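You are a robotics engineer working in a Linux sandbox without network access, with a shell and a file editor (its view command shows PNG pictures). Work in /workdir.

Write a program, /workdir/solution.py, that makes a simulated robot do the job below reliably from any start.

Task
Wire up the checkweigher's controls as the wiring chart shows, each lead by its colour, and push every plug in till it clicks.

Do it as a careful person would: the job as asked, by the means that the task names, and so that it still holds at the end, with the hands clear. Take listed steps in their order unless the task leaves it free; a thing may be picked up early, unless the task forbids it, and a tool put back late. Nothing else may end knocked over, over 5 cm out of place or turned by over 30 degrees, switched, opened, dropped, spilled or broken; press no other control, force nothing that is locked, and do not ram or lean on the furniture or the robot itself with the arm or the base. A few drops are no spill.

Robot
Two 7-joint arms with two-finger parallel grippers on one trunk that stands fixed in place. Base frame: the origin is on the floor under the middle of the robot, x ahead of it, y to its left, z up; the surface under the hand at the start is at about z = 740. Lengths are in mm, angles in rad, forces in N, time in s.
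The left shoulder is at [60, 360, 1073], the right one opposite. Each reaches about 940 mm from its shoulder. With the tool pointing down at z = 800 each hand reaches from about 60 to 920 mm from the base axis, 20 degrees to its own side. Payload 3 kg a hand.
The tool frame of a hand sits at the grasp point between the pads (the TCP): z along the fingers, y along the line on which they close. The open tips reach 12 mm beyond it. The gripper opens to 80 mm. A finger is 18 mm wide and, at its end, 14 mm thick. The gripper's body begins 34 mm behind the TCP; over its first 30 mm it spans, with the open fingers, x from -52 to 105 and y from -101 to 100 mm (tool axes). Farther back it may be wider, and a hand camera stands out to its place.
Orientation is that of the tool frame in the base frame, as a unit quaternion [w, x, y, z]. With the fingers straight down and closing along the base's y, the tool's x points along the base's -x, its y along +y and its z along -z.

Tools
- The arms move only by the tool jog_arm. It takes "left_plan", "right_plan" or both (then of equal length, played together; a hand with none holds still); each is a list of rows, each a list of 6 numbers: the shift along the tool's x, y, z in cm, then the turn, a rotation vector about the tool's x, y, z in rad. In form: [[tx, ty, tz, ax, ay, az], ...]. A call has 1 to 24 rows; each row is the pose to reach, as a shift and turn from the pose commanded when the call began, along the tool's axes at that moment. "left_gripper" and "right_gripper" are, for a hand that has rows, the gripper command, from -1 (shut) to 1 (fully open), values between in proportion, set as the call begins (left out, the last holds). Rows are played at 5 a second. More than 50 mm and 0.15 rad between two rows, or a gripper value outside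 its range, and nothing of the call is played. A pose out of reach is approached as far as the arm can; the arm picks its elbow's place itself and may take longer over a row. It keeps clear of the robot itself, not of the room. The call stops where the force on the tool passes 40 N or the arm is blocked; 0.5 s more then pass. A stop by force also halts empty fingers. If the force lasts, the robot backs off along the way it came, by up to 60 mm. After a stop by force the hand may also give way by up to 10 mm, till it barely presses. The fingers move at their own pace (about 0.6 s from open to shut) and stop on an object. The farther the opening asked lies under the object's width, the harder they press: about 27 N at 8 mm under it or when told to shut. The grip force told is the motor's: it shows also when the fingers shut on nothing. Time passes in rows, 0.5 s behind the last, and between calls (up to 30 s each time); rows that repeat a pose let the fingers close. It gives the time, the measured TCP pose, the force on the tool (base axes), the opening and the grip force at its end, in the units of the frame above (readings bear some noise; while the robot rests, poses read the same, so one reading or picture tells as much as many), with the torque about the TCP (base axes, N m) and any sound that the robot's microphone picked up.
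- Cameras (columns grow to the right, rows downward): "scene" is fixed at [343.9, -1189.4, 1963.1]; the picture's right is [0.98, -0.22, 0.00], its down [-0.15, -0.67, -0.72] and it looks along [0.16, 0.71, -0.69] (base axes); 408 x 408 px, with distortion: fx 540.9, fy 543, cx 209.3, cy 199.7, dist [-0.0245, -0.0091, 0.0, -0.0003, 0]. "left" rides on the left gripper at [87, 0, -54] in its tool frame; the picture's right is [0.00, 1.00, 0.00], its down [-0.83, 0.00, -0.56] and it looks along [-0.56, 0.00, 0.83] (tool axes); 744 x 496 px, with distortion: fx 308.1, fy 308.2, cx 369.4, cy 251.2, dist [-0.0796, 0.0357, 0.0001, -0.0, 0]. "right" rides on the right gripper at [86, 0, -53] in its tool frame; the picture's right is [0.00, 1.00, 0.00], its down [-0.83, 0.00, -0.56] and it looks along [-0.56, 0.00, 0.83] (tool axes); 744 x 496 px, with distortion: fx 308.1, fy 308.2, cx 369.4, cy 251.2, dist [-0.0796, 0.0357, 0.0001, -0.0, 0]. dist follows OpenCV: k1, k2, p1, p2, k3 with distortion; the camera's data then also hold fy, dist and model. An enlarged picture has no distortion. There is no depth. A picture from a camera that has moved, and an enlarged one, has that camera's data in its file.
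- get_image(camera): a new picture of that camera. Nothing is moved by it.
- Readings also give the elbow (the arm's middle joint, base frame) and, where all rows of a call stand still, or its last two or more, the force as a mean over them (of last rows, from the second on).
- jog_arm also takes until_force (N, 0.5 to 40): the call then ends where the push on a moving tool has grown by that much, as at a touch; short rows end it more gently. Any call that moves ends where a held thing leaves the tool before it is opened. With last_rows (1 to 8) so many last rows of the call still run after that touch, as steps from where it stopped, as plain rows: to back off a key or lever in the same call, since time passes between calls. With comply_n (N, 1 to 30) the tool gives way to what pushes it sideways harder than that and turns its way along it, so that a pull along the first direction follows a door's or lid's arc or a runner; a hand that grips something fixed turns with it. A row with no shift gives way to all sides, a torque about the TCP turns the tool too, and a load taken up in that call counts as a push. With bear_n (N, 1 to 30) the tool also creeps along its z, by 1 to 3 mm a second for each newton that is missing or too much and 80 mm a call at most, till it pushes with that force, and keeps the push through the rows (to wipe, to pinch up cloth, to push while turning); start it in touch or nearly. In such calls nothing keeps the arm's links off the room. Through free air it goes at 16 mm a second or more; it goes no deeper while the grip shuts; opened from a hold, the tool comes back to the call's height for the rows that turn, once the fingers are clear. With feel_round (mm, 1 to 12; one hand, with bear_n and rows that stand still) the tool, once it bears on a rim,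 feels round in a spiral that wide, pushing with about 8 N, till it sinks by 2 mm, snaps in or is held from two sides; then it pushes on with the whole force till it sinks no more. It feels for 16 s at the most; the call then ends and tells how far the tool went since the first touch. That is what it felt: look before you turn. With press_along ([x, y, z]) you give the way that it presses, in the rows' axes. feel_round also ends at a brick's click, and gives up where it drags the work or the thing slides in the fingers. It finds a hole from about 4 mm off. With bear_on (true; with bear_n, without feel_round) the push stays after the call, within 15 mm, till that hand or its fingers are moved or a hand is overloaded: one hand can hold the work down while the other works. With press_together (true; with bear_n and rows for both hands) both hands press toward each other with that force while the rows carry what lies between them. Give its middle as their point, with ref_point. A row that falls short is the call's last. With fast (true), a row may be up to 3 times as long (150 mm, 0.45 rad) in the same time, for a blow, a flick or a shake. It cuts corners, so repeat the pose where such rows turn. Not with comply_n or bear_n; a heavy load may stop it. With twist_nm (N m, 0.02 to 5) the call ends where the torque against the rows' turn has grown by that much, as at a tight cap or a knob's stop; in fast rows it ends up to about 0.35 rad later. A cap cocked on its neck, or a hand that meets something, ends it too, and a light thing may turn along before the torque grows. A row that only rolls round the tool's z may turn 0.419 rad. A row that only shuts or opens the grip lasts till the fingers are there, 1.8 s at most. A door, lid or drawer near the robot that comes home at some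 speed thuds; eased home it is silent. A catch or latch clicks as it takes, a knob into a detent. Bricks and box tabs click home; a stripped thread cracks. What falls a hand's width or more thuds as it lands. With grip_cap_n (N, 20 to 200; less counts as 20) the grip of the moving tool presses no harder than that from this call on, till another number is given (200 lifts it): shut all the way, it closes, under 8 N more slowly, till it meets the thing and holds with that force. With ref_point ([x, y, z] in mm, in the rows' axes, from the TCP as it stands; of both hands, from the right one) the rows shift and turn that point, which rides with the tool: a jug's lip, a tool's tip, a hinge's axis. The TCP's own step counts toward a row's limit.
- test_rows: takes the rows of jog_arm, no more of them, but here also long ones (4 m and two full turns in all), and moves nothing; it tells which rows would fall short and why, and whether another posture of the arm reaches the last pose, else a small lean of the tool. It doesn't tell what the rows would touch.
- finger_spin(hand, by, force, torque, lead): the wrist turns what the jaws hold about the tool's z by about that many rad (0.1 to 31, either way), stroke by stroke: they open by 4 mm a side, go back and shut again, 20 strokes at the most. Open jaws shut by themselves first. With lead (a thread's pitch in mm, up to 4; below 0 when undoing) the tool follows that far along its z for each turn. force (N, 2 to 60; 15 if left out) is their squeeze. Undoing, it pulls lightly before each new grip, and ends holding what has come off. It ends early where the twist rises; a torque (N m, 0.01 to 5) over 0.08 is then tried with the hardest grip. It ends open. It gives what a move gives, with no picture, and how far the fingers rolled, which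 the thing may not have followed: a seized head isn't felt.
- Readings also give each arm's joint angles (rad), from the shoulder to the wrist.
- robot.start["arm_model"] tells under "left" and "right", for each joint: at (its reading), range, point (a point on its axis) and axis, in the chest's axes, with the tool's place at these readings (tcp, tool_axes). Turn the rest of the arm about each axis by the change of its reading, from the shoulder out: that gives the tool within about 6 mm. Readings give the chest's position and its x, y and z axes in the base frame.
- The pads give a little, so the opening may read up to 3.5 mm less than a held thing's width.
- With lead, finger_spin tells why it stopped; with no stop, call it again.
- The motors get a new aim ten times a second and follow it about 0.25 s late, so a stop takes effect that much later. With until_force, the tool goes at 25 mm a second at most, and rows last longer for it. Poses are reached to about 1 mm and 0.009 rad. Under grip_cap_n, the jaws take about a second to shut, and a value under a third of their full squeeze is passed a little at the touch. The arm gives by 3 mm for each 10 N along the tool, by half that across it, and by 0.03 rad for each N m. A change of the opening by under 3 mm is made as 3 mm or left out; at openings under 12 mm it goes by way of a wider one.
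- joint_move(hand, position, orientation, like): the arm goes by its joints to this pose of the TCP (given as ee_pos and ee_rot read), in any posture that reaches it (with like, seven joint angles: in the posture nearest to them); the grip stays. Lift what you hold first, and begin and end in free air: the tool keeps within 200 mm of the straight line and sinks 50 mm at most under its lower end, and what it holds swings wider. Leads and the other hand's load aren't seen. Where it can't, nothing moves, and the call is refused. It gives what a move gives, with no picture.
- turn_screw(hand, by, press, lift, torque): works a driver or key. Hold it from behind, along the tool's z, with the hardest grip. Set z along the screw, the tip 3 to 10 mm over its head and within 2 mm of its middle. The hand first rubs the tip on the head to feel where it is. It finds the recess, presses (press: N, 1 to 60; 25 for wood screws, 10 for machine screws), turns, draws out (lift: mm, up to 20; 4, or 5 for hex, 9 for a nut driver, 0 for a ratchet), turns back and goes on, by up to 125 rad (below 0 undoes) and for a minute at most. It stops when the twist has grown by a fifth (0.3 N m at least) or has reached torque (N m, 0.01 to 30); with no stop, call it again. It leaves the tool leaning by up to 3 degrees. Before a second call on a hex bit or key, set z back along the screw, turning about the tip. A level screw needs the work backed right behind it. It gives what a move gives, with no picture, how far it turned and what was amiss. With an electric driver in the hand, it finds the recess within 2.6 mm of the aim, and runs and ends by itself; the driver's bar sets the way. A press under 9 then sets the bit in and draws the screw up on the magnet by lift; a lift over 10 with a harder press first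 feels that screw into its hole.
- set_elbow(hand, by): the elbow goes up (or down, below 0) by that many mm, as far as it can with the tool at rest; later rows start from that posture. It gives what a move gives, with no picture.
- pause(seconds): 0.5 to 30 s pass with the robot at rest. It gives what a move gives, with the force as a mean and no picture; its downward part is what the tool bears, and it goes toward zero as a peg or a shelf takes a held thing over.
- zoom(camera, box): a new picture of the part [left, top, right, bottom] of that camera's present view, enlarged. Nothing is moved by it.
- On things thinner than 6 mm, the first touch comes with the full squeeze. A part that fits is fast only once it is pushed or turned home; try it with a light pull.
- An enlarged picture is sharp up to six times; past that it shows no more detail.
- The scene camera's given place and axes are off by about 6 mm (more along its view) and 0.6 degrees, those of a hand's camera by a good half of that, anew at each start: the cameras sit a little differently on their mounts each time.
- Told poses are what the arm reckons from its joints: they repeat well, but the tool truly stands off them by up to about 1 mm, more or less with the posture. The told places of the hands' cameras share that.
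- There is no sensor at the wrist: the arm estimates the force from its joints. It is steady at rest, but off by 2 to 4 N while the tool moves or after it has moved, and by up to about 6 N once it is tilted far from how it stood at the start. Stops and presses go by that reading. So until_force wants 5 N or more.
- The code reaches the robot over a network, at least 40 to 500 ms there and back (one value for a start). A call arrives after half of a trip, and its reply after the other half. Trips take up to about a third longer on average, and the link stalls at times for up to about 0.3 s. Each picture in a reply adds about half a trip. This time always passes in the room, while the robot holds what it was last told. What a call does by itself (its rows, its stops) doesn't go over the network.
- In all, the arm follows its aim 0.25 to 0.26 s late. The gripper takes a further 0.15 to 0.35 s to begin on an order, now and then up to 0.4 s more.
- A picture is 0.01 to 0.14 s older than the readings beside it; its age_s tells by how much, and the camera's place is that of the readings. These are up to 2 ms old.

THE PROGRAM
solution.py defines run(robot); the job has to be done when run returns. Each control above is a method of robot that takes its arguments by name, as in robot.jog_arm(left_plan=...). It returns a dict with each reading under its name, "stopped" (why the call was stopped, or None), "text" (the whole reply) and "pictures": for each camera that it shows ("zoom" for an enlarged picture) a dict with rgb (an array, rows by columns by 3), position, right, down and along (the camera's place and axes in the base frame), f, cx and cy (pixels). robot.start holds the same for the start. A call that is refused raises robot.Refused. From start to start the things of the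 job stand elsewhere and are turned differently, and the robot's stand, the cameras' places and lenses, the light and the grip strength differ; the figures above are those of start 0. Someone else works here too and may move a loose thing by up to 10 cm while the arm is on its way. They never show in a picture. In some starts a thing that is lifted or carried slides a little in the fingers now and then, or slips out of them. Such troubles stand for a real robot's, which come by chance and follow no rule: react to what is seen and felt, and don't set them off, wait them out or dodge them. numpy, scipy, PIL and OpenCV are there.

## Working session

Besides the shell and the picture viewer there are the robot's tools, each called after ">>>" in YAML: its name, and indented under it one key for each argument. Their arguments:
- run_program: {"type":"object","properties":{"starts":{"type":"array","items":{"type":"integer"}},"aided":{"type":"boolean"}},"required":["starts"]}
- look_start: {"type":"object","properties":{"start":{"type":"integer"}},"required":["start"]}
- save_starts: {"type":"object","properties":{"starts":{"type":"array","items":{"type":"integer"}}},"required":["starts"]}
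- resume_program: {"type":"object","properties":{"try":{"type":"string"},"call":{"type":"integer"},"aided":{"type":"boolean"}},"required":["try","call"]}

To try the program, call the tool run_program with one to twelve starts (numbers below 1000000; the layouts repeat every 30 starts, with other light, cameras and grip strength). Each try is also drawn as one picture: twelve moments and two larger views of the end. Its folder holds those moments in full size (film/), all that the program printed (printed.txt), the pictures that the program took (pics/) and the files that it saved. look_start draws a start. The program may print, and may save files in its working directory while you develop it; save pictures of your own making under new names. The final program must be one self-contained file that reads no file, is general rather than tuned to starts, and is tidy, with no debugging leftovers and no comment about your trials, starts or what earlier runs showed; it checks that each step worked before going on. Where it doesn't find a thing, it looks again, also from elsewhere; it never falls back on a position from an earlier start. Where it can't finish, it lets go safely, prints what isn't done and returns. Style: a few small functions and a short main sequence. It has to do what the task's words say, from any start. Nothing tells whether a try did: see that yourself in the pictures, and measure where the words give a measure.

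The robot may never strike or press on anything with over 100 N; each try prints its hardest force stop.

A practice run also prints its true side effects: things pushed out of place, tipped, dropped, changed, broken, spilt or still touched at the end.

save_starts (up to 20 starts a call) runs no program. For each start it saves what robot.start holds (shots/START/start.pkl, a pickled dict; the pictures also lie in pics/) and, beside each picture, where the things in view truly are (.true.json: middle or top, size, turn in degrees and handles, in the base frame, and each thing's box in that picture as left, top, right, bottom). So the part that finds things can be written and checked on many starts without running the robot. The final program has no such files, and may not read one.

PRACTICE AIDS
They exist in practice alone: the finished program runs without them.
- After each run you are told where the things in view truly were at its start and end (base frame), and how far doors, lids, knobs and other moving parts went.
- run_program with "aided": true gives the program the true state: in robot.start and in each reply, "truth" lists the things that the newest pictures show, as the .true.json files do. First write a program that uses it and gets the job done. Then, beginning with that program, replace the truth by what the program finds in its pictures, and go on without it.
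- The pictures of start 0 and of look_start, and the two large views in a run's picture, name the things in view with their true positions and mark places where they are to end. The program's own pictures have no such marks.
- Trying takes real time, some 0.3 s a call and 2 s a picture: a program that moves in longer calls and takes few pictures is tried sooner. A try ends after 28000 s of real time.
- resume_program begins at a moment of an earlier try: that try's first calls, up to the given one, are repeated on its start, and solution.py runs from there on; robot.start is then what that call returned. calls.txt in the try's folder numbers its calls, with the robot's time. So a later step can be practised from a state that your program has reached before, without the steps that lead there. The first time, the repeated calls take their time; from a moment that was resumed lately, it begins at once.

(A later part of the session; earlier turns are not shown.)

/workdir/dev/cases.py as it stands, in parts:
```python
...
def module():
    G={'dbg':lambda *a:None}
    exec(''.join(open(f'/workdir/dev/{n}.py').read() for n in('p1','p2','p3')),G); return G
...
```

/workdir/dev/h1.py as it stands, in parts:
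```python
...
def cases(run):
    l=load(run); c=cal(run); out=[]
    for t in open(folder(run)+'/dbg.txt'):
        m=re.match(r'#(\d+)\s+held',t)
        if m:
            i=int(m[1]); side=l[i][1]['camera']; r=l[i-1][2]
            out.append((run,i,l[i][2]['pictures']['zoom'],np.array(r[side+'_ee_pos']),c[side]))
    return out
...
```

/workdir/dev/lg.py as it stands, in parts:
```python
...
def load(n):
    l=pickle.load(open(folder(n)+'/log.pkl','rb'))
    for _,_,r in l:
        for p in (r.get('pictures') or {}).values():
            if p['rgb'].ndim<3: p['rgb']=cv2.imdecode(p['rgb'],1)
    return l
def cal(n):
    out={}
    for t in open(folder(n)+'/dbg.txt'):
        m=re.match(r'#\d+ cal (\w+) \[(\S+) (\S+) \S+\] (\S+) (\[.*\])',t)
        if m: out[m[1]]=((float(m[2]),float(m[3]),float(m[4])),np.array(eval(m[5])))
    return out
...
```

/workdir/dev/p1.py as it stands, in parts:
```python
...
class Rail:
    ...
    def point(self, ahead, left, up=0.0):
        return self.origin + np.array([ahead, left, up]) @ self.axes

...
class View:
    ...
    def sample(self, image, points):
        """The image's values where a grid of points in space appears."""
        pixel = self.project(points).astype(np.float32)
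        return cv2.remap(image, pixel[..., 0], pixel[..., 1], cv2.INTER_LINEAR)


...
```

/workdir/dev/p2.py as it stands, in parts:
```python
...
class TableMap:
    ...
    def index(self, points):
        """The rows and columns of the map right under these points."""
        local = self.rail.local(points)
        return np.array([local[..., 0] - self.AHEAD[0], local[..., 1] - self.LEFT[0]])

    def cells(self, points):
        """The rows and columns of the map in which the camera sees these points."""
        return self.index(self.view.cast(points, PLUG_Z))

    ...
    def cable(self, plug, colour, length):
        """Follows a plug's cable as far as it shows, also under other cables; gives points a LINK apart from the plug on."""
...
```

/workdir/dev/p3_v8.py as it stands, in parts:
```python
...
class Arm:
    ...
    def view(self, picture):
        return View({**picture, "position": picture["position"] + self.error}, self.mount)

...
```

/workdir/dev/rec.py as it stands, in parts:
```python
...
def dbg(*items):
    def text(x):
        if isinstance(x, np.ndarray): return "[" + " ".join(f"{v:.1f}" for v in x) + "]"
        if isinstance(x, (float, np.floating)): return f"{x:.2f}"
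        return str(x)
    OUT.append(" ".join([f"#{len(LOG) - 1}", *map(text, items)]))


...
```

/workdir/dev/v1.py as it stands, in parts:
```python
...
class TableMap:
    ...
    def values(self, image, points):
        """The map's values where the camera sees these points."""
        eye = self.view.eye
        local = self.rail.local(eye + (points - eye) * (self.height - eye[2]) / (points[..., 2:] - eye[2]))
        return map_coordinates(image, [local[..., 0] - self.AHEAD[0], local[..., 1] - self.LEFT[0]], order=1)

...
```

View /workdir/v/a.png

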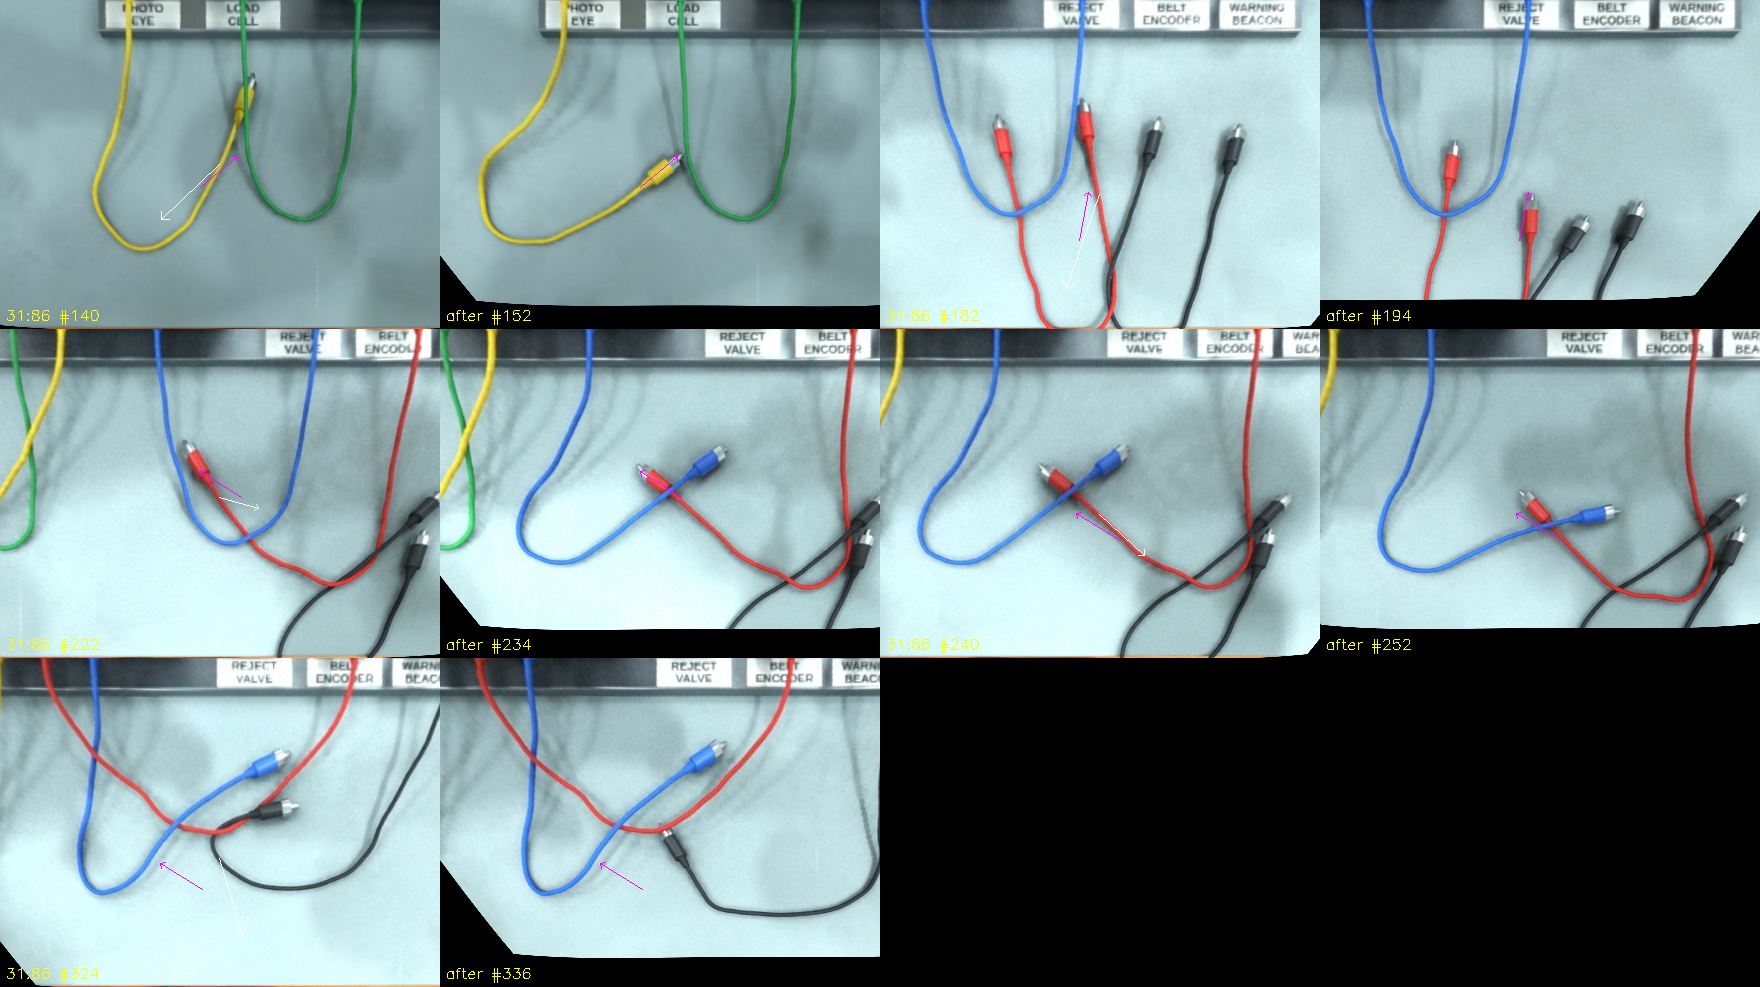

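```bash
cd /workdir; python3 dev/lg.py 31:47 237 246; python3 dev/lg.py 31:86 284 292;  python3 dev/sm.py 31 34 36 14 15 16 2 59 47 51 | cut -c1-190
```

```text
237 get_image {'camera': 'right'}
238 zoom {'camera': 'right', 'box': [264, 118, 398, 252]}
239 450.5 7 {'right_gripper': np.float64(-0.42500000000000004)} [534.1, -99.7, 784.8] [-2.7, 1.0, 0.7] 22.6  [] []
240 452.6 7 {'until_force': 7} [535.0, -100.0, 760.4] [-3.7, -0.5, 2.0] 22.6  [] []
241 454.2 3 {'until_force': 7} [534.6, -99.1, 755.0] [-4.2, -1.1, 2.2] 22.6 stopped in row 3 (right hand): the force on the tool passed its limit at 40 N (the reading [] []
242 455.6 2 {'right_gripper': -1.0} [534.6, -99.1, 755.0] [-3.7, -0.9, 1.4] 13.5  [] []
243 457.6 6 {} [513.9, -90.3, 775.2] [-2.8, 0.7, -0.3] 13.5  [] []
244 459.0 3 {} [514.0, -90.4, 817.9] [-3.4, 1.0, 0.1] 13.5  [] []
245 462.6 14 {} [703.1, -166.3, 825.5] [-2.8, 0.2, 1.7] 13.5  [] []
246 get_image {'camera': 'right'}
284 474.4 3 {} [424.1, -267.7, 817.2] [-1.1, -0.1, -0.6] 13.3  [] []
285 477.6 13 {} [602.0, -301.7, 825.5] [-0.8, 1.4, -1.4] 13.3  [] []
286 get_image {'camera': 'right'}
287 zoom {'camera': 'right', 'box': [302, 293, 446, 436]}
288 479.7 9 {} [605.0, -319.8, 815.7] [0.0, 1.2, -0.1] 13.3  [] []
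289 481.1 4 {} [584.9, -319.3, 815.7] [-0.7, 0.8, 0.7] 13.3  [] []
290 481.9 1 {} [584.6, -319.2, 817.8] [-1.2, 1.6, -0.8] 13.3  [] []
291 484.5 10 {} [488.6, -283.0, 778.3] [-1.0, 1.4, 0.6] 13.3  [] []
292 486.6 7 {'until_force': 7} [488.8, -283.0, 757.0] [-0.5, 0.8, 0.4] 13.3  [] []
===== 031_start2 #300 
#95   close [-89.6 -88.1] -35.05 0.48 room 0.00  <green port 1 left>
#97   tow True 260.00 [-165.6 -13.6] [-232.7 85.8] PLAN 22.75 110.00 120 0 [-168.1 -3.1] -51.98 32.06 22.50 22.50 
#114   close [-187.0 -10.0] -67.82 0.60 room 44.80  <green port 1 left>
#157   close [-98.9 191.3] -11.48 0.53 room 4.74  <yellow port 2 left>
#159   tow True 260.00 [-172.6 212.6] [-235.8 276.7] PLAN 18.91 80.00 90 -20 [-184.4 215.1] -51.94 28.47 16.32 16.32 
#175   close [-182.2 203.4] -61.52 0.59 room 22.08  <yellow port 2 left>
#202    ! [] stopped in row 3 (right hand): the force on the tool changed by as much as was asked; the commanded pose now lies on the row's line, as far along as the tool  <red belt encoder 
===== 031_start14 #357 
#138   close [-95.8 190.7] -14.91 0.58 room 2.40  <yellow port 2 left>
#140   tow True 260.00 [-159.9 210.1] [-219.3 263.6] PLAN 16.58 70.00 80 -20 [-172.6 211.0] -48.70 27.55 17.90 17.90 
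#156   close [-167.6 202.9] -53.44 0.60 room 19.88  <yellow port 2 left>
#180   close [-152.1 -75.7] -5.83 0.59 room 0.00  <red port 3 right>
#182   tow True 185.00 [-229.0 -68.9] [-317.8 -54.2] PLAN 13.80 80.00 90 0 [-238.5 -65.6] -7.49 29.68 20.10 20.10 
#188   towed [0.5 -0.3 2.3] 3.20 [0.4 0.2 2.5]  <red port 3 right>
#199   close [-226.4 -50.3] -1.60 0.63 room 25.14  <red port 3 right>
#210   before [-3.1 1.4 0.5] [0.1 1.0 1.0]  <red port 3 right>
#220   close [-158.5 -130.2] -27.79 0.58 room 4.74  <red belt encoder right>
#222   tow True 260.00 [-233.4 -69.4] [-260.2 37.3] PLAN 29.08 100.00 110 -20 [-228.7 -57.8] -67.10 25.93 22.83 22.83 
#238   close [-227.4 -73.5] -76.97 0.60 room 10.48  <red belt encoder right>
#262   close [-159.0 -159.6] 14.97 0.39 room 0.06  <black port 5 right>
#264   tow True 190.00 [-205.0 -171.0] [-258.7 -197.9] PLAN 10.00 50.00 60 10 [-212.3 -178.8] 22.46 27.91 16.04 16.04 
#281   close [-215.3 -177.9] 25.09 0.58 room 30.50  <black port 5 right>
#302   close [-123.7 -245.5] -36.03 0.56 room 0.08  <black warning beacon right>
#304   tow True 260.00 [-192.4 -191.5] [-256.8 -164.0] PLAN 17.85 90.00 70 20 [-192.3 -223.3] -53.26 35.84 17.88 17.88 
#320   close [-189.7 -229.1] -60.71 0.59 room 37.28  <black warning beacon right>
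===== 031_start15 #308 
#162   close [-160.8 -77.0] -24.36 0.53 room 0.06  <red port 3 right>
#164   tow True 190.00 [-213.7 -54.2] [-279.9 -31.2] PLAN 11.12 60.00 70 0 [-223.4 -51.9] -20.08 25.74 16.69 16.69 
#170   towed [0.1 0.6 2.2] 3.20 [0.5 -0.2 -0.4]  <red port 3 right>
#181   close [-222.6 -46.2] -18.86 0.56 room 31.10  <red port 3 right>
#211   held [-0.2 0.7 0.1] 2.66 0.58 13.30 red  <red belt encoder right>
#224   close [-179.2 -172.7] 7.29 0.44 room 0.00  <black port 5 right>
#226   tow True 155.00 [-216.6 -177.6] [-254.8 -189.5] PLAN 7.40 40.00 40 10 [-215.7 -180.2] 13.41 26.50 24.14 24.14 
#232   towed [-0.1 0.8 2.1] 3.20 [-0.1 0.4 -0.3]  <black port 5 right>
#243   close [-217.9 -179.1] 13.19 0.58 room 29.66  <black port 5 right>
#299  check load cell [-1.3 -0.1 0.0] 0.57 0.52 green 
#303    ! pushed again load cell 1.33 True 0.12 [-25.2 4.2 6.2] 13.30  <black warning beacon right>
===== 031_start16 #344 
#95   close [-100.8 180.5] 13.93 0.55 room 0.00  <green load cell left>
#97   tow True 260.00 [-155.3 163.9] [-186.0 112.3] PLAN 14.49 60.00 60 40 [-141.6 152.9] 42.43 30.49 17.92 17.92 
#113   close [-145.5 153.6] 42.69 0.59 room 32.48  <green load cell left>
#156   close [-107.0 184.9] -19.86 0.47 room 0.00  <yellow port 2 left>
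#158   tow True 260.00 [-169.0 210.5] [-233.0 258.6] PLAN 16.40 70.00 80 -10 [-187.6 205.2] -52.25 24.62 20.75 20.75 
#174   close [-189.2 201.1] -52.29 0.61 room 21.50  <yellow port 2 left>
#196   close [-145.9 -48.1] 1.64 0.54 room 1.08  <red port 3 left>
#198   tow True 190.00 [-213.0 -49.7] [-293.0 -49.5] PLAN 12.61 70.00 80 0 [-222.7 -49.1] 0.53 25.80 19.14 19.14 
#215   close [-211.7 -36.1] 8.72 0.52 room 25.95  <red port 3 left>
#238   close [-142.2 -146.7] -16.40 0.58 room 1.43  <red belt encoder right>
#240   tow True 260.00 [-243.9 -79.3] [-264.9 69.2] PLAN 36.93 130.00 150 -20 [-231.8 -55.7] -68.62 26.28 20.86 20.86 
#257   close [-193.6 -45.8] -46.19 0.60 room 18.40  <red belt encoder right>
#300   close [-181.2 -196.9] 56.27 0.56 room 20.78  <black port 5 right>
#327  check port 4 [-2.0 -0.7 0.0] 0.72 0.44 blue 
#331    ! pushed again port 4 2.01 True 0.38 [-28.4 6.5 6.7] 13.40  <black port 5 right>
#340  check port 1 [-0.8 -0.2 0.0] 0.11 0.43 green 
===== 031_start34 #301 
#138   close [-72.3 221.1] 2.36 0.55 room 7.04  <yellow port 2 left>
#162   close [-127.1 -56.4] 17.87 0.52 room 3.21  <red port 3 right>
#164   tow True 260.00 [-241.4 -78.0] [-326.5 20.3] PLAN 26.20 120.00 130 -60 [-230.1 -48.3] -23.50 35.04 22.67 22.67 
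#182   close [-227.5 -43.0] -34.25 0.56 room 8.05  <red port 3 right>
#203   close [-222.4 -100.1] -24.47 0.49 room 4.73  <red belt encoder right>
#205   tow True 260.00 [-268.5 -64.6] [-249.2 2.7] PLAN 32.02 60.00 70 -50 [-240.0 -55.7] -80.96 29.41 51.93 51.93 
#221   close [-239.2 -63.7] -81.22 0.57 room 24.09  <red belt encoder right>
#270    ! steep route [0.602, 0.342, -0.3, 2.428, 1.941, 0.147, -2.009]  <black port 5 right>
===== 031_start36 #359 
#133    ! []  OUT OF REACH  <yellow photo eye left>
#135    ! []  OUT OF REACH  <yellow photo eye left>
#136    ! []  OUT OF REACH  <yellow photo eye left>
#143   close [-117.4 194.9] -23.17 0.54 room 0.00  <yellow port 2 left>
#145   tow True 260.00 [-151.2 211.0] [-187.6 245.3] PLAN 12.04 40.00 50 -20 [-161.5 214.2] -46.46 26.26 17.09 17.09 
#161   close [-154.8 205.2] -51.17 0.57 room 16.51  <yellow port 2 left>
#178    ! []  OUT OF REACH  <yellow port 2 left>
#189   close [-98.7 -27.4] 31.80 0.52 room 4.59  <red port 3 left>
#191   tow True 260.00 [-234.5 -78.2] [-307.0 53.2] PLAN 86.60 150.00 150 -70 [-196.9 -39.7] -16.97 16.08 15.36 3.48 
#198   towed [-0.2 -1.0 3.7] 2.90 [1.4 0.5 -0.3]  <red port 3 left>
#213   close [-186.0 -62.1] -43.48 0.50 room 0.00  <red port 3 left>
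#215   tow True 195.00 [-213.1 -34.0] [-249.2 0.6] PLAN 7.40 40.00 50 0 [-220.1 -27.2] -43.48 29.28 20.54 20.54 
#221   towed [0.0 -0.9 3.9] 2.90 [-0.2 1.7 0.0]  <red port 3 left>
#236   close [-203.5 -25.9] -35.14 0.54 room 31.86  <red port 3 left>
#278  seen black [-175.9 -173.1] 5.61 0.27 0.33 
#282   close [-153.0 -173.4] 1.23 0.38 room 0.00  <black port 5 right>
#284   tow True 185.00 [-210.4 -178.1] [-280.3 -181.7] PLAN 10.60 60.00 70 0 [-220.3 -178.0] 3.56 27.01 19.99 19.99 
#290   towed [-0.2 -0.1 2.1] 2.90 [1.1 0.5 0.3]  <black port 5 right>
#301   close [-216.9 -173.3] 7.42 0.61 room 24.23  <black port 5 right>
===== 031_start47 #385 
#95   close [-128.5 -80.8] -47.93 0.47 room 5.38  <green port 1 left>
#97   tow True 260.00 [-166.7 -25.2] [-223.1 31.6] PLAN 17.19 70.00 80 10 [-178.8 -22.7] -52.45 27.95 22.24 22.24 
#103   towed [0.9 -0.3 2.5] 3.40 [1.7 0.8 0.7]  <green port 1 left>
#113   close [-182.4 -49.9] -65.67 0.47 room 6.58  <green port 1 left>
#116    ! [] stopped in row 3 (left hand): the force on the tool changed by as much as was asked; the commanded pose now lies on the row's line, as far along as the tool   <green port 1 left
#117   grasp [-0.1 -0.2 3.1] 13.30 [1.9 0.6 2.1]  <green port 1 left>
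#122   held [1.7 0.0 -3.1] -0.34 0.48 13.30 green  <green port 1 left>
#125    ! [] stopped in row 7 (left hand): the force on the tool changed by as much as was asked; the commanded pose now lies on the row's line, as far along as the tool   <green port 1 left
#176   close [-83.7 195.8] -10.33 0.56 room 1.57  <yellow port 2 left>
#178   tow True 260.00 [-167.6 217.8] [-213.5 295.3] PLAN 19.97 90.00 90 -40 [-155.0 226.7] -45.06 28.94 18.15 18.15 
#184   towed [-0.8 -1.2 2.7] 3.60 [0.4 -0.6 -0.9]  <yellow port 2 left>
#194   close [-159.3 215.5] -52.84 0.58 room 21.20  <yellow port 2 left>
#218   close [-103.1 -190.2] -8.91 0.56 room 1.44  <red belt encoder right>
#220   tow True 260.00 [-208.7 -174.6] [-331.7 -132.5] PLAN 22.69 110.00 130 -10 [-226.3 -164.5] -15.17 24.95 19.34 11.97 
#238   close [-222.5 -179.5] -22.32 0.61 room 11.04  <red belt encoder right>
#241    ! [] stopped in row 3 (right hand): the force on the tool passed its limit at 40 N (the readings are from after the stop); the commanded pose is now the measured   <red belt encoder 
#261   close [-130.6 -50.0] 41.64 0.49 room 0.68  <red port 3 left>
#263   tow True 260.00 [-224.0 -161.8] [-126.7 -232.1] PLAN 39.46 150.00 120 80 [-166.3 -102.9] 71.40 28.01 24.40 16.69 
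#284   close [-108.6 -105.5] 57.71 0.59 room 45.07  <red port 3 left>
#326  seen black [-121.0 -249.4] 25.85 0.44 0.29 
#330   close [-100.0 -240.1] 21.66 0.49 room 0.00  <black port 5 right>
#332   tow True 260.00 [-134.5 -253.9] [-179.7 -275.2] PLAN 8.40 40.00 50 0 [-153.0 -243.7] 42.86 27.68 18.17 18.17 
#338   towed [0.6 0.1 2.3] 3.40 [-2.8 -1.5 0.2]  <black port 5 right>
#348   close [-141.5 -246.0] 43.33 0.54 room 23.58  <black port 5 right>
===== 031_start51 #373 
#95   close [-170.7 -18.4] -57.67 0.56 room 26.95  <green port 1 left>
#123    ! steep route [0.887, 0.342, -0.651, 2.519, 2.423, 0.084, -2.053]  <yellow photo eye left>
#138   close [-149.0 175.8] -30.46 0.56 room 2.89  <yellow port 2 left>
#140   tow True 260.00 [-197.5 207.5] [-216.9 264.3] PLAN 18.49 60.00 60 -30 [-182.8 214.8] -55.32 31.51 29.78 29.78 
#146   towed [-0.1 -0.5 2.2] 3.30 [0.2 1.5 -2.2]  <yellow port 2 left>
#156   close [-190.4 210.5] -61.61 0.55 room 29.92  <yellow port 2 left>
#180   close [-111.3 -174.2] 34.76 0.47 room 1.61  <red belt encoder right>
#182   tow True 260.00 [-253.8 -237.8] [-280.2 -291.7] PLAN 46.44 160.00 60 50 [-152.3 -199.5] 27.69 13.08 20.78 13.02 
#186   grasp [-0.1 0.0 0.4] 7.00 [-1.1 -0.4 1.0]  <red belt encoder right>
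#197   close [-111.4 -173.9] 34.17 0.52 room 1.96  <red belt encoder right>
#199   tow True 260.00 [-254.3 -236.6] [-262.5 -306.1] PLAN 64.45 160.00 70 70 [-152.0 -199.0] 28.90 12.07 13.40 10.79 
#203   grasp [0.1 -0.4 -0.1] 6.80 [-0.4 -1.4 2.1]  <red belt encoder right>
#205   towed [-0.6 -0.7 2.3] 6.80 [2.5 0.5 0.4]  <red belt encoder right>
#216   close [-171.0 -181.9] 64.09 0.48 room 5.77  <red belt encoder right>
#218   tow True 235.00 [-307.9 -309.4] [-324.9 -334.1] PLAN 33.97 200.00 30 70 [-180.2 -202.1] 57.85 22.61 21.72 16.33 
#235   close [-181.8 -202.0] 59.08 0.45 room 11.35  <red belt encoder right>
#237   tow True 200.00 [-314.8 -312.0] [-324.1 -283.5] PLAN 43.24 180.00 30 -70 [-184.5 -209.7] 56.56 17.12 23.56 23.56 
#243   towed [0.4 -0.8 2.2] 3.70 [0.8 -0.1 1.7]  <red belt encoder right>
#254   close [-176.3 -203.3] 53.88 0.56 room 19.05  <red belt encoder right>
#275   close [-164.7 -153.8] 35.93 0.47 room 2.51  <red port 3 right>
#277   tow True 260.00 [-194.5 -178.1] [-234.9 -207.5] PLAN 13.70 40.00 50 0 [-220.0 -168.3] 60.63 28.49 19.52 19.52 
#293   close [-225.9 -164.2] 90.34 0.62 room 24.13  <red port 3 right>
#299    ! steep route [0.719, 0.255, -0.021, 2.532, 1.689, 0.22, -2.175]  <red port 3 right>
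#336   close [-200.4 -239.4] 63.55 0.59 room 67.35  <black port 5 right>
#353  check warning beacon [1.0 0.9 0.0] -0.54 0.40 black 
===== 031_start59 #319 
#95   close [-89.5 171.1] 10.11 0.54 room 0.00  <green load cell left>
#97   tow True 260.00 [-135.4 161.4] [-177.6 118.8] PLAN 12.52 50.00 60 30 [-140.0 152.0] 40.94 30.23 16.64 16.64 
#113   close [-138.8 152.9] 38.38 0.56 room 25.50  <green load cell left>
#156   close [-99.4 183.3] -19.53 0.44 room 0.99  <yellow port 2 left>
#158   tow True 260.00 [-161.9 207.6] [-216.8 265.7] PLAN 16.95 70.00 80 -20 [-171.2 212.1] -48.87 27.36 15.94 15.94 
#164   towed [0.4 -0.1 2.1] 3.10 [2.9 -1.4 -1.0]  <yellow port 2 left>
#174   close [-169.9 207.5] -51.36 0.61 room 23.44  <yellow port 2 left>
#198   close [-147.3 -192.5] -8.41 0.54 room 6.39  <red belt encoder right>
#200   tow True 190.00 [-263.6 -179.3] [-370.7 -125.3] PLAN 33.29 120.00 120 -20 [-259.1 -169.1] -17.32 27.81 18.73 11.70 
#207   towed [0.1 -0.3 2.1] 3.10 [1.6 -0.1 0.6]  <red belt encoder right>
#218   close [-262.3 -185.4] -27.50 0.59 room 14.03  <red belt encoder right>
```

```bash
cd /workdir; python3 dev/tw.py 31:51 31:59@200 31:36@191,215 31:47@220,263
```

```text
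(no output)
```

View /workdir/v/a.png

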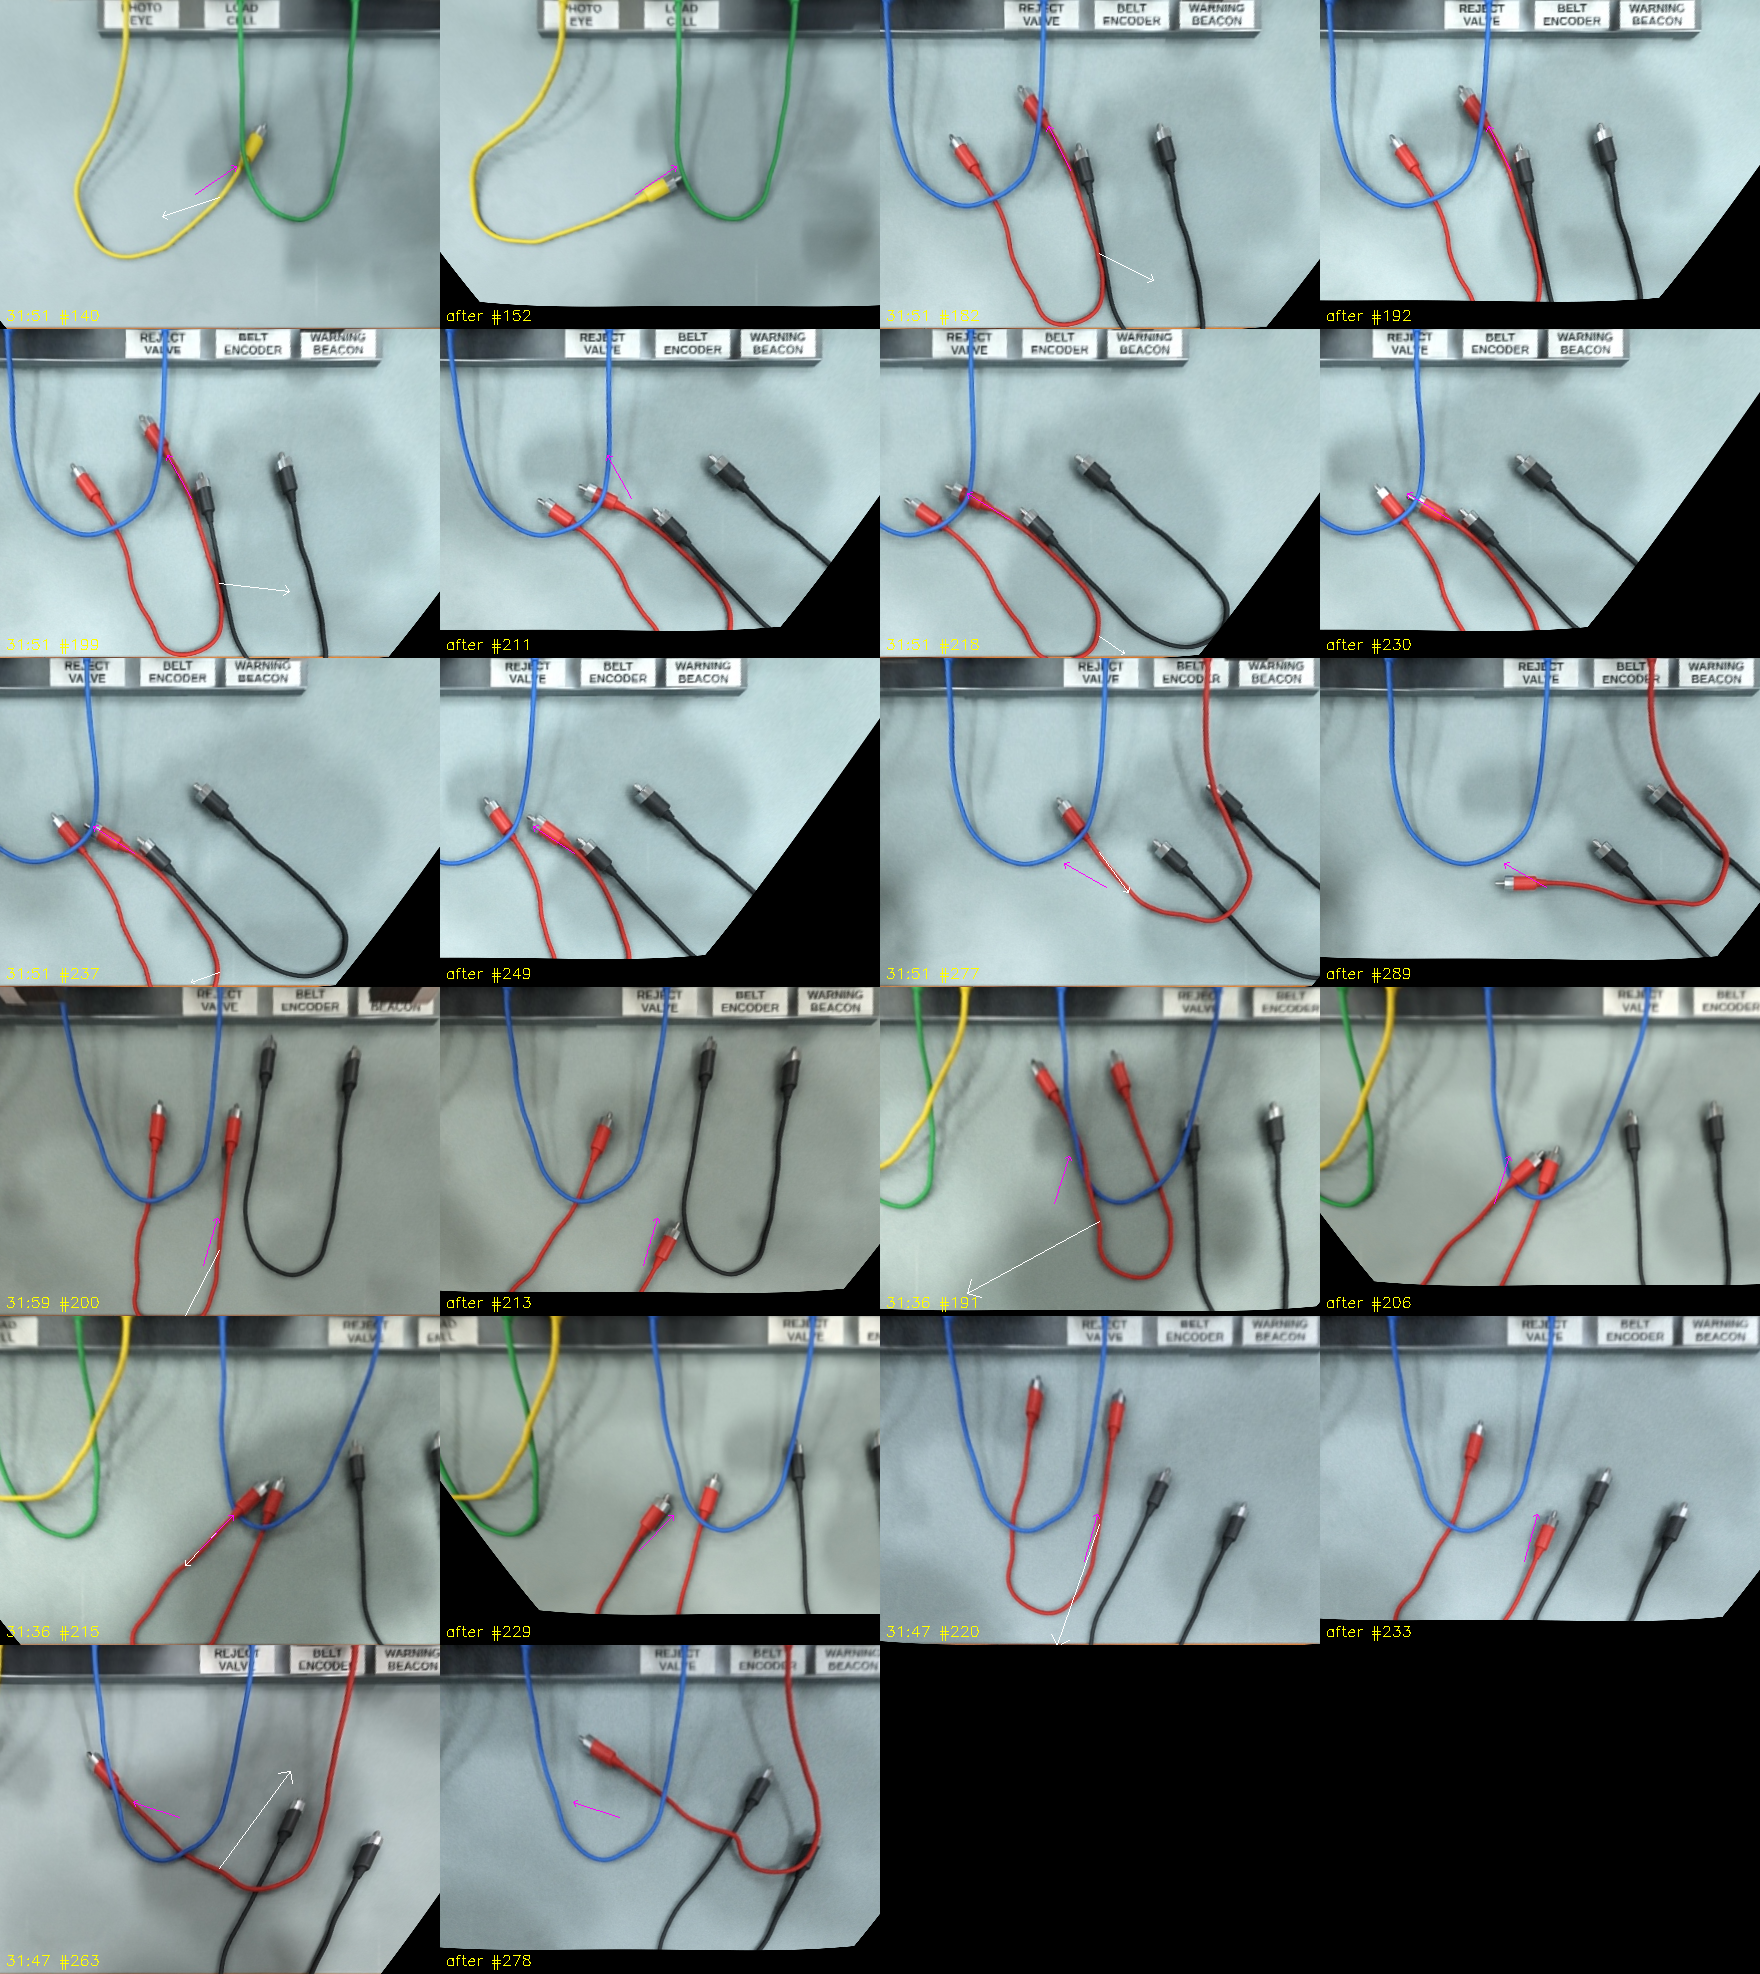

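```bash
cd /workdir; cat dev/t17.py; cat dev/cases.py | head -40
```

```text
# re-plan the logged tows of a run with the present planner
import sys,re,glob,pickle,numpy as np,cv2
sys.path.insert(0,'/workdir/dev')
import lg,cases
G=cases.module(); last=[None]; G['dbg']=lambda *a: last.__setitem__(0,a)
ims=[]
for arg in sys.argv[1:]:
    key,_,only=arg.partition('@')
    L=lg.load(key); cal=lg.cal(key); T=open(lg.folder(key)+'/dbg.txt').read().splitlines(); wired=set()
    for t in T:
        w=t.split(); n=int(w[0][1:]); v=[float(x) for x in re.findall(r'-?\d+\.?\d*',t.split(' ',1)[1])]
        if w[1] in G['CHART']: colour=w[1]; sock=' '.join(w[2:-1])
        if w[1]=='push' and 'snap' in t: wired.add(sock)
        if w[1]=='close': close=v
        if w[1]=='tow' and (not only or str(n) in only.split(',')):
            side=L[n][1]['camera']; rail=G['Rail'](*cal[side][0]); view=G['View'](L[n][2]['pictures'][side],cal[side][1])
            tm=G['TableMap'](view,rail); rgb=view.sample(view.rgb,tm.grid).copy()
            plug=G['Plug'](rail.point(close[0],close[1],G['PLUG_Z']-G['SOCKET_Z']),G['heading'](close[2]))
            seated=wired.intersection(G['CHART'][colour])
            if w[2]=='False':
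                cab=tm.cable(G['Plug'](rail.point(-50,G['SOCKETS'][list(seated)[0]]),rail.axes[0]),colour,420); plug=G['Plug'](cab[-1],G['unit'](cab[-1]-cab[-4]))
            cab=tm.cable(plug,colour,260); last[0]=None
            plan=G['plan_tow'](rail,cab,tm.room(cab,colour,wired),seated)
            print(key,n,colour,len(seated),last[0] and [np.round(x,1).tolist() for x in last[0][1:]])
            px=lambda p: tuple(tm.index(p)[::-1].round().astype(int).tolist())
            if plan:
                for p,ax in plan:
                    for s in(-1,1):
                        q=[p+a*ax[:,0]+s*b*ax[:,1] for a,b in((-9,9),(9,9),(9,23),(-9,23))]
                        cv2.polylines(rgb,[np.array([px(x) for x in q])],True,(255,255,255),1)
                cv2.line(rgb,px(plan[0][0]),px(plan[1][0]),(255,255,255),1)
                a=last[0]; pp=rail.point(*a[5]); d=G['heading'](a[6])
                cv2.arrowedLine(rgb,px(pp-20*d),px(pp+29*d),(255,0,255),2)
            b=int(np.clip(tm.index(plug.centre)[1],220,1100)); im=rgb[:,b-220:b+220][::-1,::-1].copy()
            cv2.putText(im,f'{key} #{n} {colour}',(5,320),0,.5,(255,255,0),1); ims.append(im)
while len(ims)%4: ims.append(ims[0]*0)
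cv2.imwrite('v/a.png',np.vstack([np.hstack(ims[k:k+4]) for k in range(0,len(ims),4)])[...,::-1])
# logged picks: wide view, close view, plug, colour, wired
import sys,glob,re,pickle,numpy as np,cv2
sys.path.insert(0,'/workdir/dev')
import lg
def module():
    G={'dbg':lambda *a:None}
    exec(''.join(open(f'/workdir/dev/{n}.py').read() for n in('p1','p2','p3')),G); return G
def collect(runs):
    out=[]
    for R in runs:
      for d in sorted(glob.glob(f'/workdir/runs/{R:03d}_*')):
        key=f"{R}:{d.split('start')[-1]}"
        L=pickle.load(open(d+'/log.pkl','rb')); cal=lg.cal(key); wired=set(); cur=None; cnt={}
        for t in open(d+'/dbg.txt').read().splitlines():
            w=t.split(); k=w[1]; n=int(w[0][1:]); v=[float(x) for x in re.findall(r'-?\d+\.?\d*',t.split(' ',1)[1])]
            if k in('red','blue','green','yellow','black'):
                s=' '.join(w[2:-1]); cnt[s]=cnt.get(s,0)+1
                m=max(i for i in range(n+1) if L[i][0]=='get_image'); side=L[m][1]['camera']
                cur=dict(key=key,n=n,colour=k,socket=s,side=w[-1],wired=set(wired),wide=L[m][2]['pictures'][side],wside=side,cal=cal,nth=cnt[s])
            elif k=='close' and cur:
                m=max(i for i in range(n+1) if L[i][0]=='get_image')
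                cur.update(near=L[m][2]['pictures'][cur['side']],pose=v[:3],c0=None)
                if cur['nth']<=4: out.append(cur)
            elif k=='entry': cur['c0']=v[2]
            elif k=='push' and 'snap' in t: wired.add(cur['socket'])
    return out
def build(G,c,which):
    side=c['wside'] if which=='wide' else c['side']
    p=dict(c[which]); p['rgb']=cv2.imdecode(p['rgb'],1)
    rail=G['Rail'](*c['cal'][side][0]); view=G['View'](p,c['cal'][side][1])
    r2=G['Rail'](*c['cal'][c['side']][0])
    plug=G['Plug'](r2.point(c['pose'][0],c['pose'][1],G['PLUG_Z']-G['SOCKET_Z']),G['heading'](c['pose'][2]))
    return G['TableMap'](view,rail),plug
if __name__=='__main__':
    C=collect([23,24,25,27]); pickle.dump(C,open('/workdir/dev/cases.pkl','wb')); print(len(C))
```

```bash
cd /workdir; cp dev/p1.py dev/p1_v9.py; cp dev/p2.py dev/p2_v9.py; cp dev/p3.py dev/p3_v9.py
cat > dev/t18.py <<'E'
# how far loose leads cover the cable of each logged tow
import sys,re,glob,pickle,numpy as np,cv2
from scipy.ndimage import map_coordinates
sys.path.insert(0,'/workdir/dev')
import lg,cases
G=cases.module(); ims=[]
for d in sorted(glob.glob('/workdir/runs/03[01]_*')):
    key=f"{int(d.split('/')[-1][:3])}:{d.split('start')[-1]}"
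    L=pickle.load(open(d+'/log.pkl','rb')); cal=lg.cal(key); wired=set()
    for t in open(d+'/dbg.txt').read().splitlines():
        w=t.split(); n=int(w[0][1:]); v=[float(x) for x in re.findall(r'-?\d+\.?\d*',t.split(' ',1)[1])]
        if w[1] in G['CHART']: colour=w[1]; sock=' '.join(w[2:-1])
        if w[1]=='push' and 'snap' in t: wired.add(sock)
        if w[1]=='close': close=v
        if w[1]=='tow' and w[2]=='True':
            side=L[n][1]['camera']; p=dict(L[n][2]['pictures'][side]); p['rgb']=cv2.imdecode(p['rgb'],1)
            rail=G['Rail'](*cal[side][0]); view=G['View'](p,cal[side][1]); tm=G['TableMap'](view,rail)
            plug=G['Plug'](rail.point(close[0],close[1],G['PLUG_Z']-G['SOCKET_Z']),G['heading'](close[2]))
            cab=tm.cable(plug,colour,260)
            fine=np.linspace(cab[3:-1],cab[4:],5,endpoint=False,axis=1).reshape(-1,3); cells=tm.cells(fine)
            out={}
            for o in G['CHART']:
                if o!=colour and not wired.intersection(G['CHART'][o]) and len(fine)>3:
                    m=map_coordinates(tm.masks[o]-tm.masks[colour],cells,order=1)
                    out[o]=round(float(np.convolve(m,np.ones(3)/3,'valid').max()),2)
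            best=max(out.values(),default=-1)
            if best>0.0:
                print(key,n,colour,out)
                rgb=view.sample(view.rgb,tm.grid).copy()
                b=int(np.clip(tm.index(plug.centre)[1],180,1100)); im=rgb[:,b-180:b+180][::-1,::-1].copy()
                cv2.putText(im,f'{key} #{n} {colour} {max(out,key=out.get)} {best}',(5,15),0,.5,(255,0,255),1); ims.append((best,im))
ims=[i for _,i in sorted(ims,key=lambda x:-x[0])][:30]
while len(ims)%5: ims.append(ims[0]*0)
cv2.imwrite('v/a.png',np.vstack([np.hstack(ims[k:k+5]) for k in range(0,len(ims),5)])[...,::-1])
E
time python3 dev/t18.py
```

```text
30:17 237 red {'black': 0.55}
30:17 254 red {'black': 0.48}
30:26 180 red {'black': 0.99}
30:4 216 red {'black': 0.04}
30:56 188 red {'black': 0.99}
30:56 226 red {'black': 0.64}
30:56 242 red {'black': 0.19}
30:58 220 red {'black': 0.61}
30:58 246 red {'black': 0.46}
31:14 222 red {'black': 0.07}
31:16 240 red {'black': 0.17}
31:28 242 red {'black': 0.59}
31:28 261 red {'black': 1.0}
31:28 279 red {'black': 1.0}
31:28 297 red {'black': 0.89}
31:28 315 red {'black': 0.84}
31:36 191 red {'black': 0.06}
31:47 263 red {'black': 0.33}
31:51 277 red {'black': 0.04}
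31:58 242 red {'black': 0.87}
31:58 260 red {'black': 1.0}
31:58 278 red {'black': 0.93}
31:58 296 red {'black': 0.99}
31:58 314 red {'black': 0.96}
31:86 182 red {'black': 0.91}
31:86 222 red {'black': 0.98}
real	0m30.571s
user	0m30.150s
sys	0m0.738s
```

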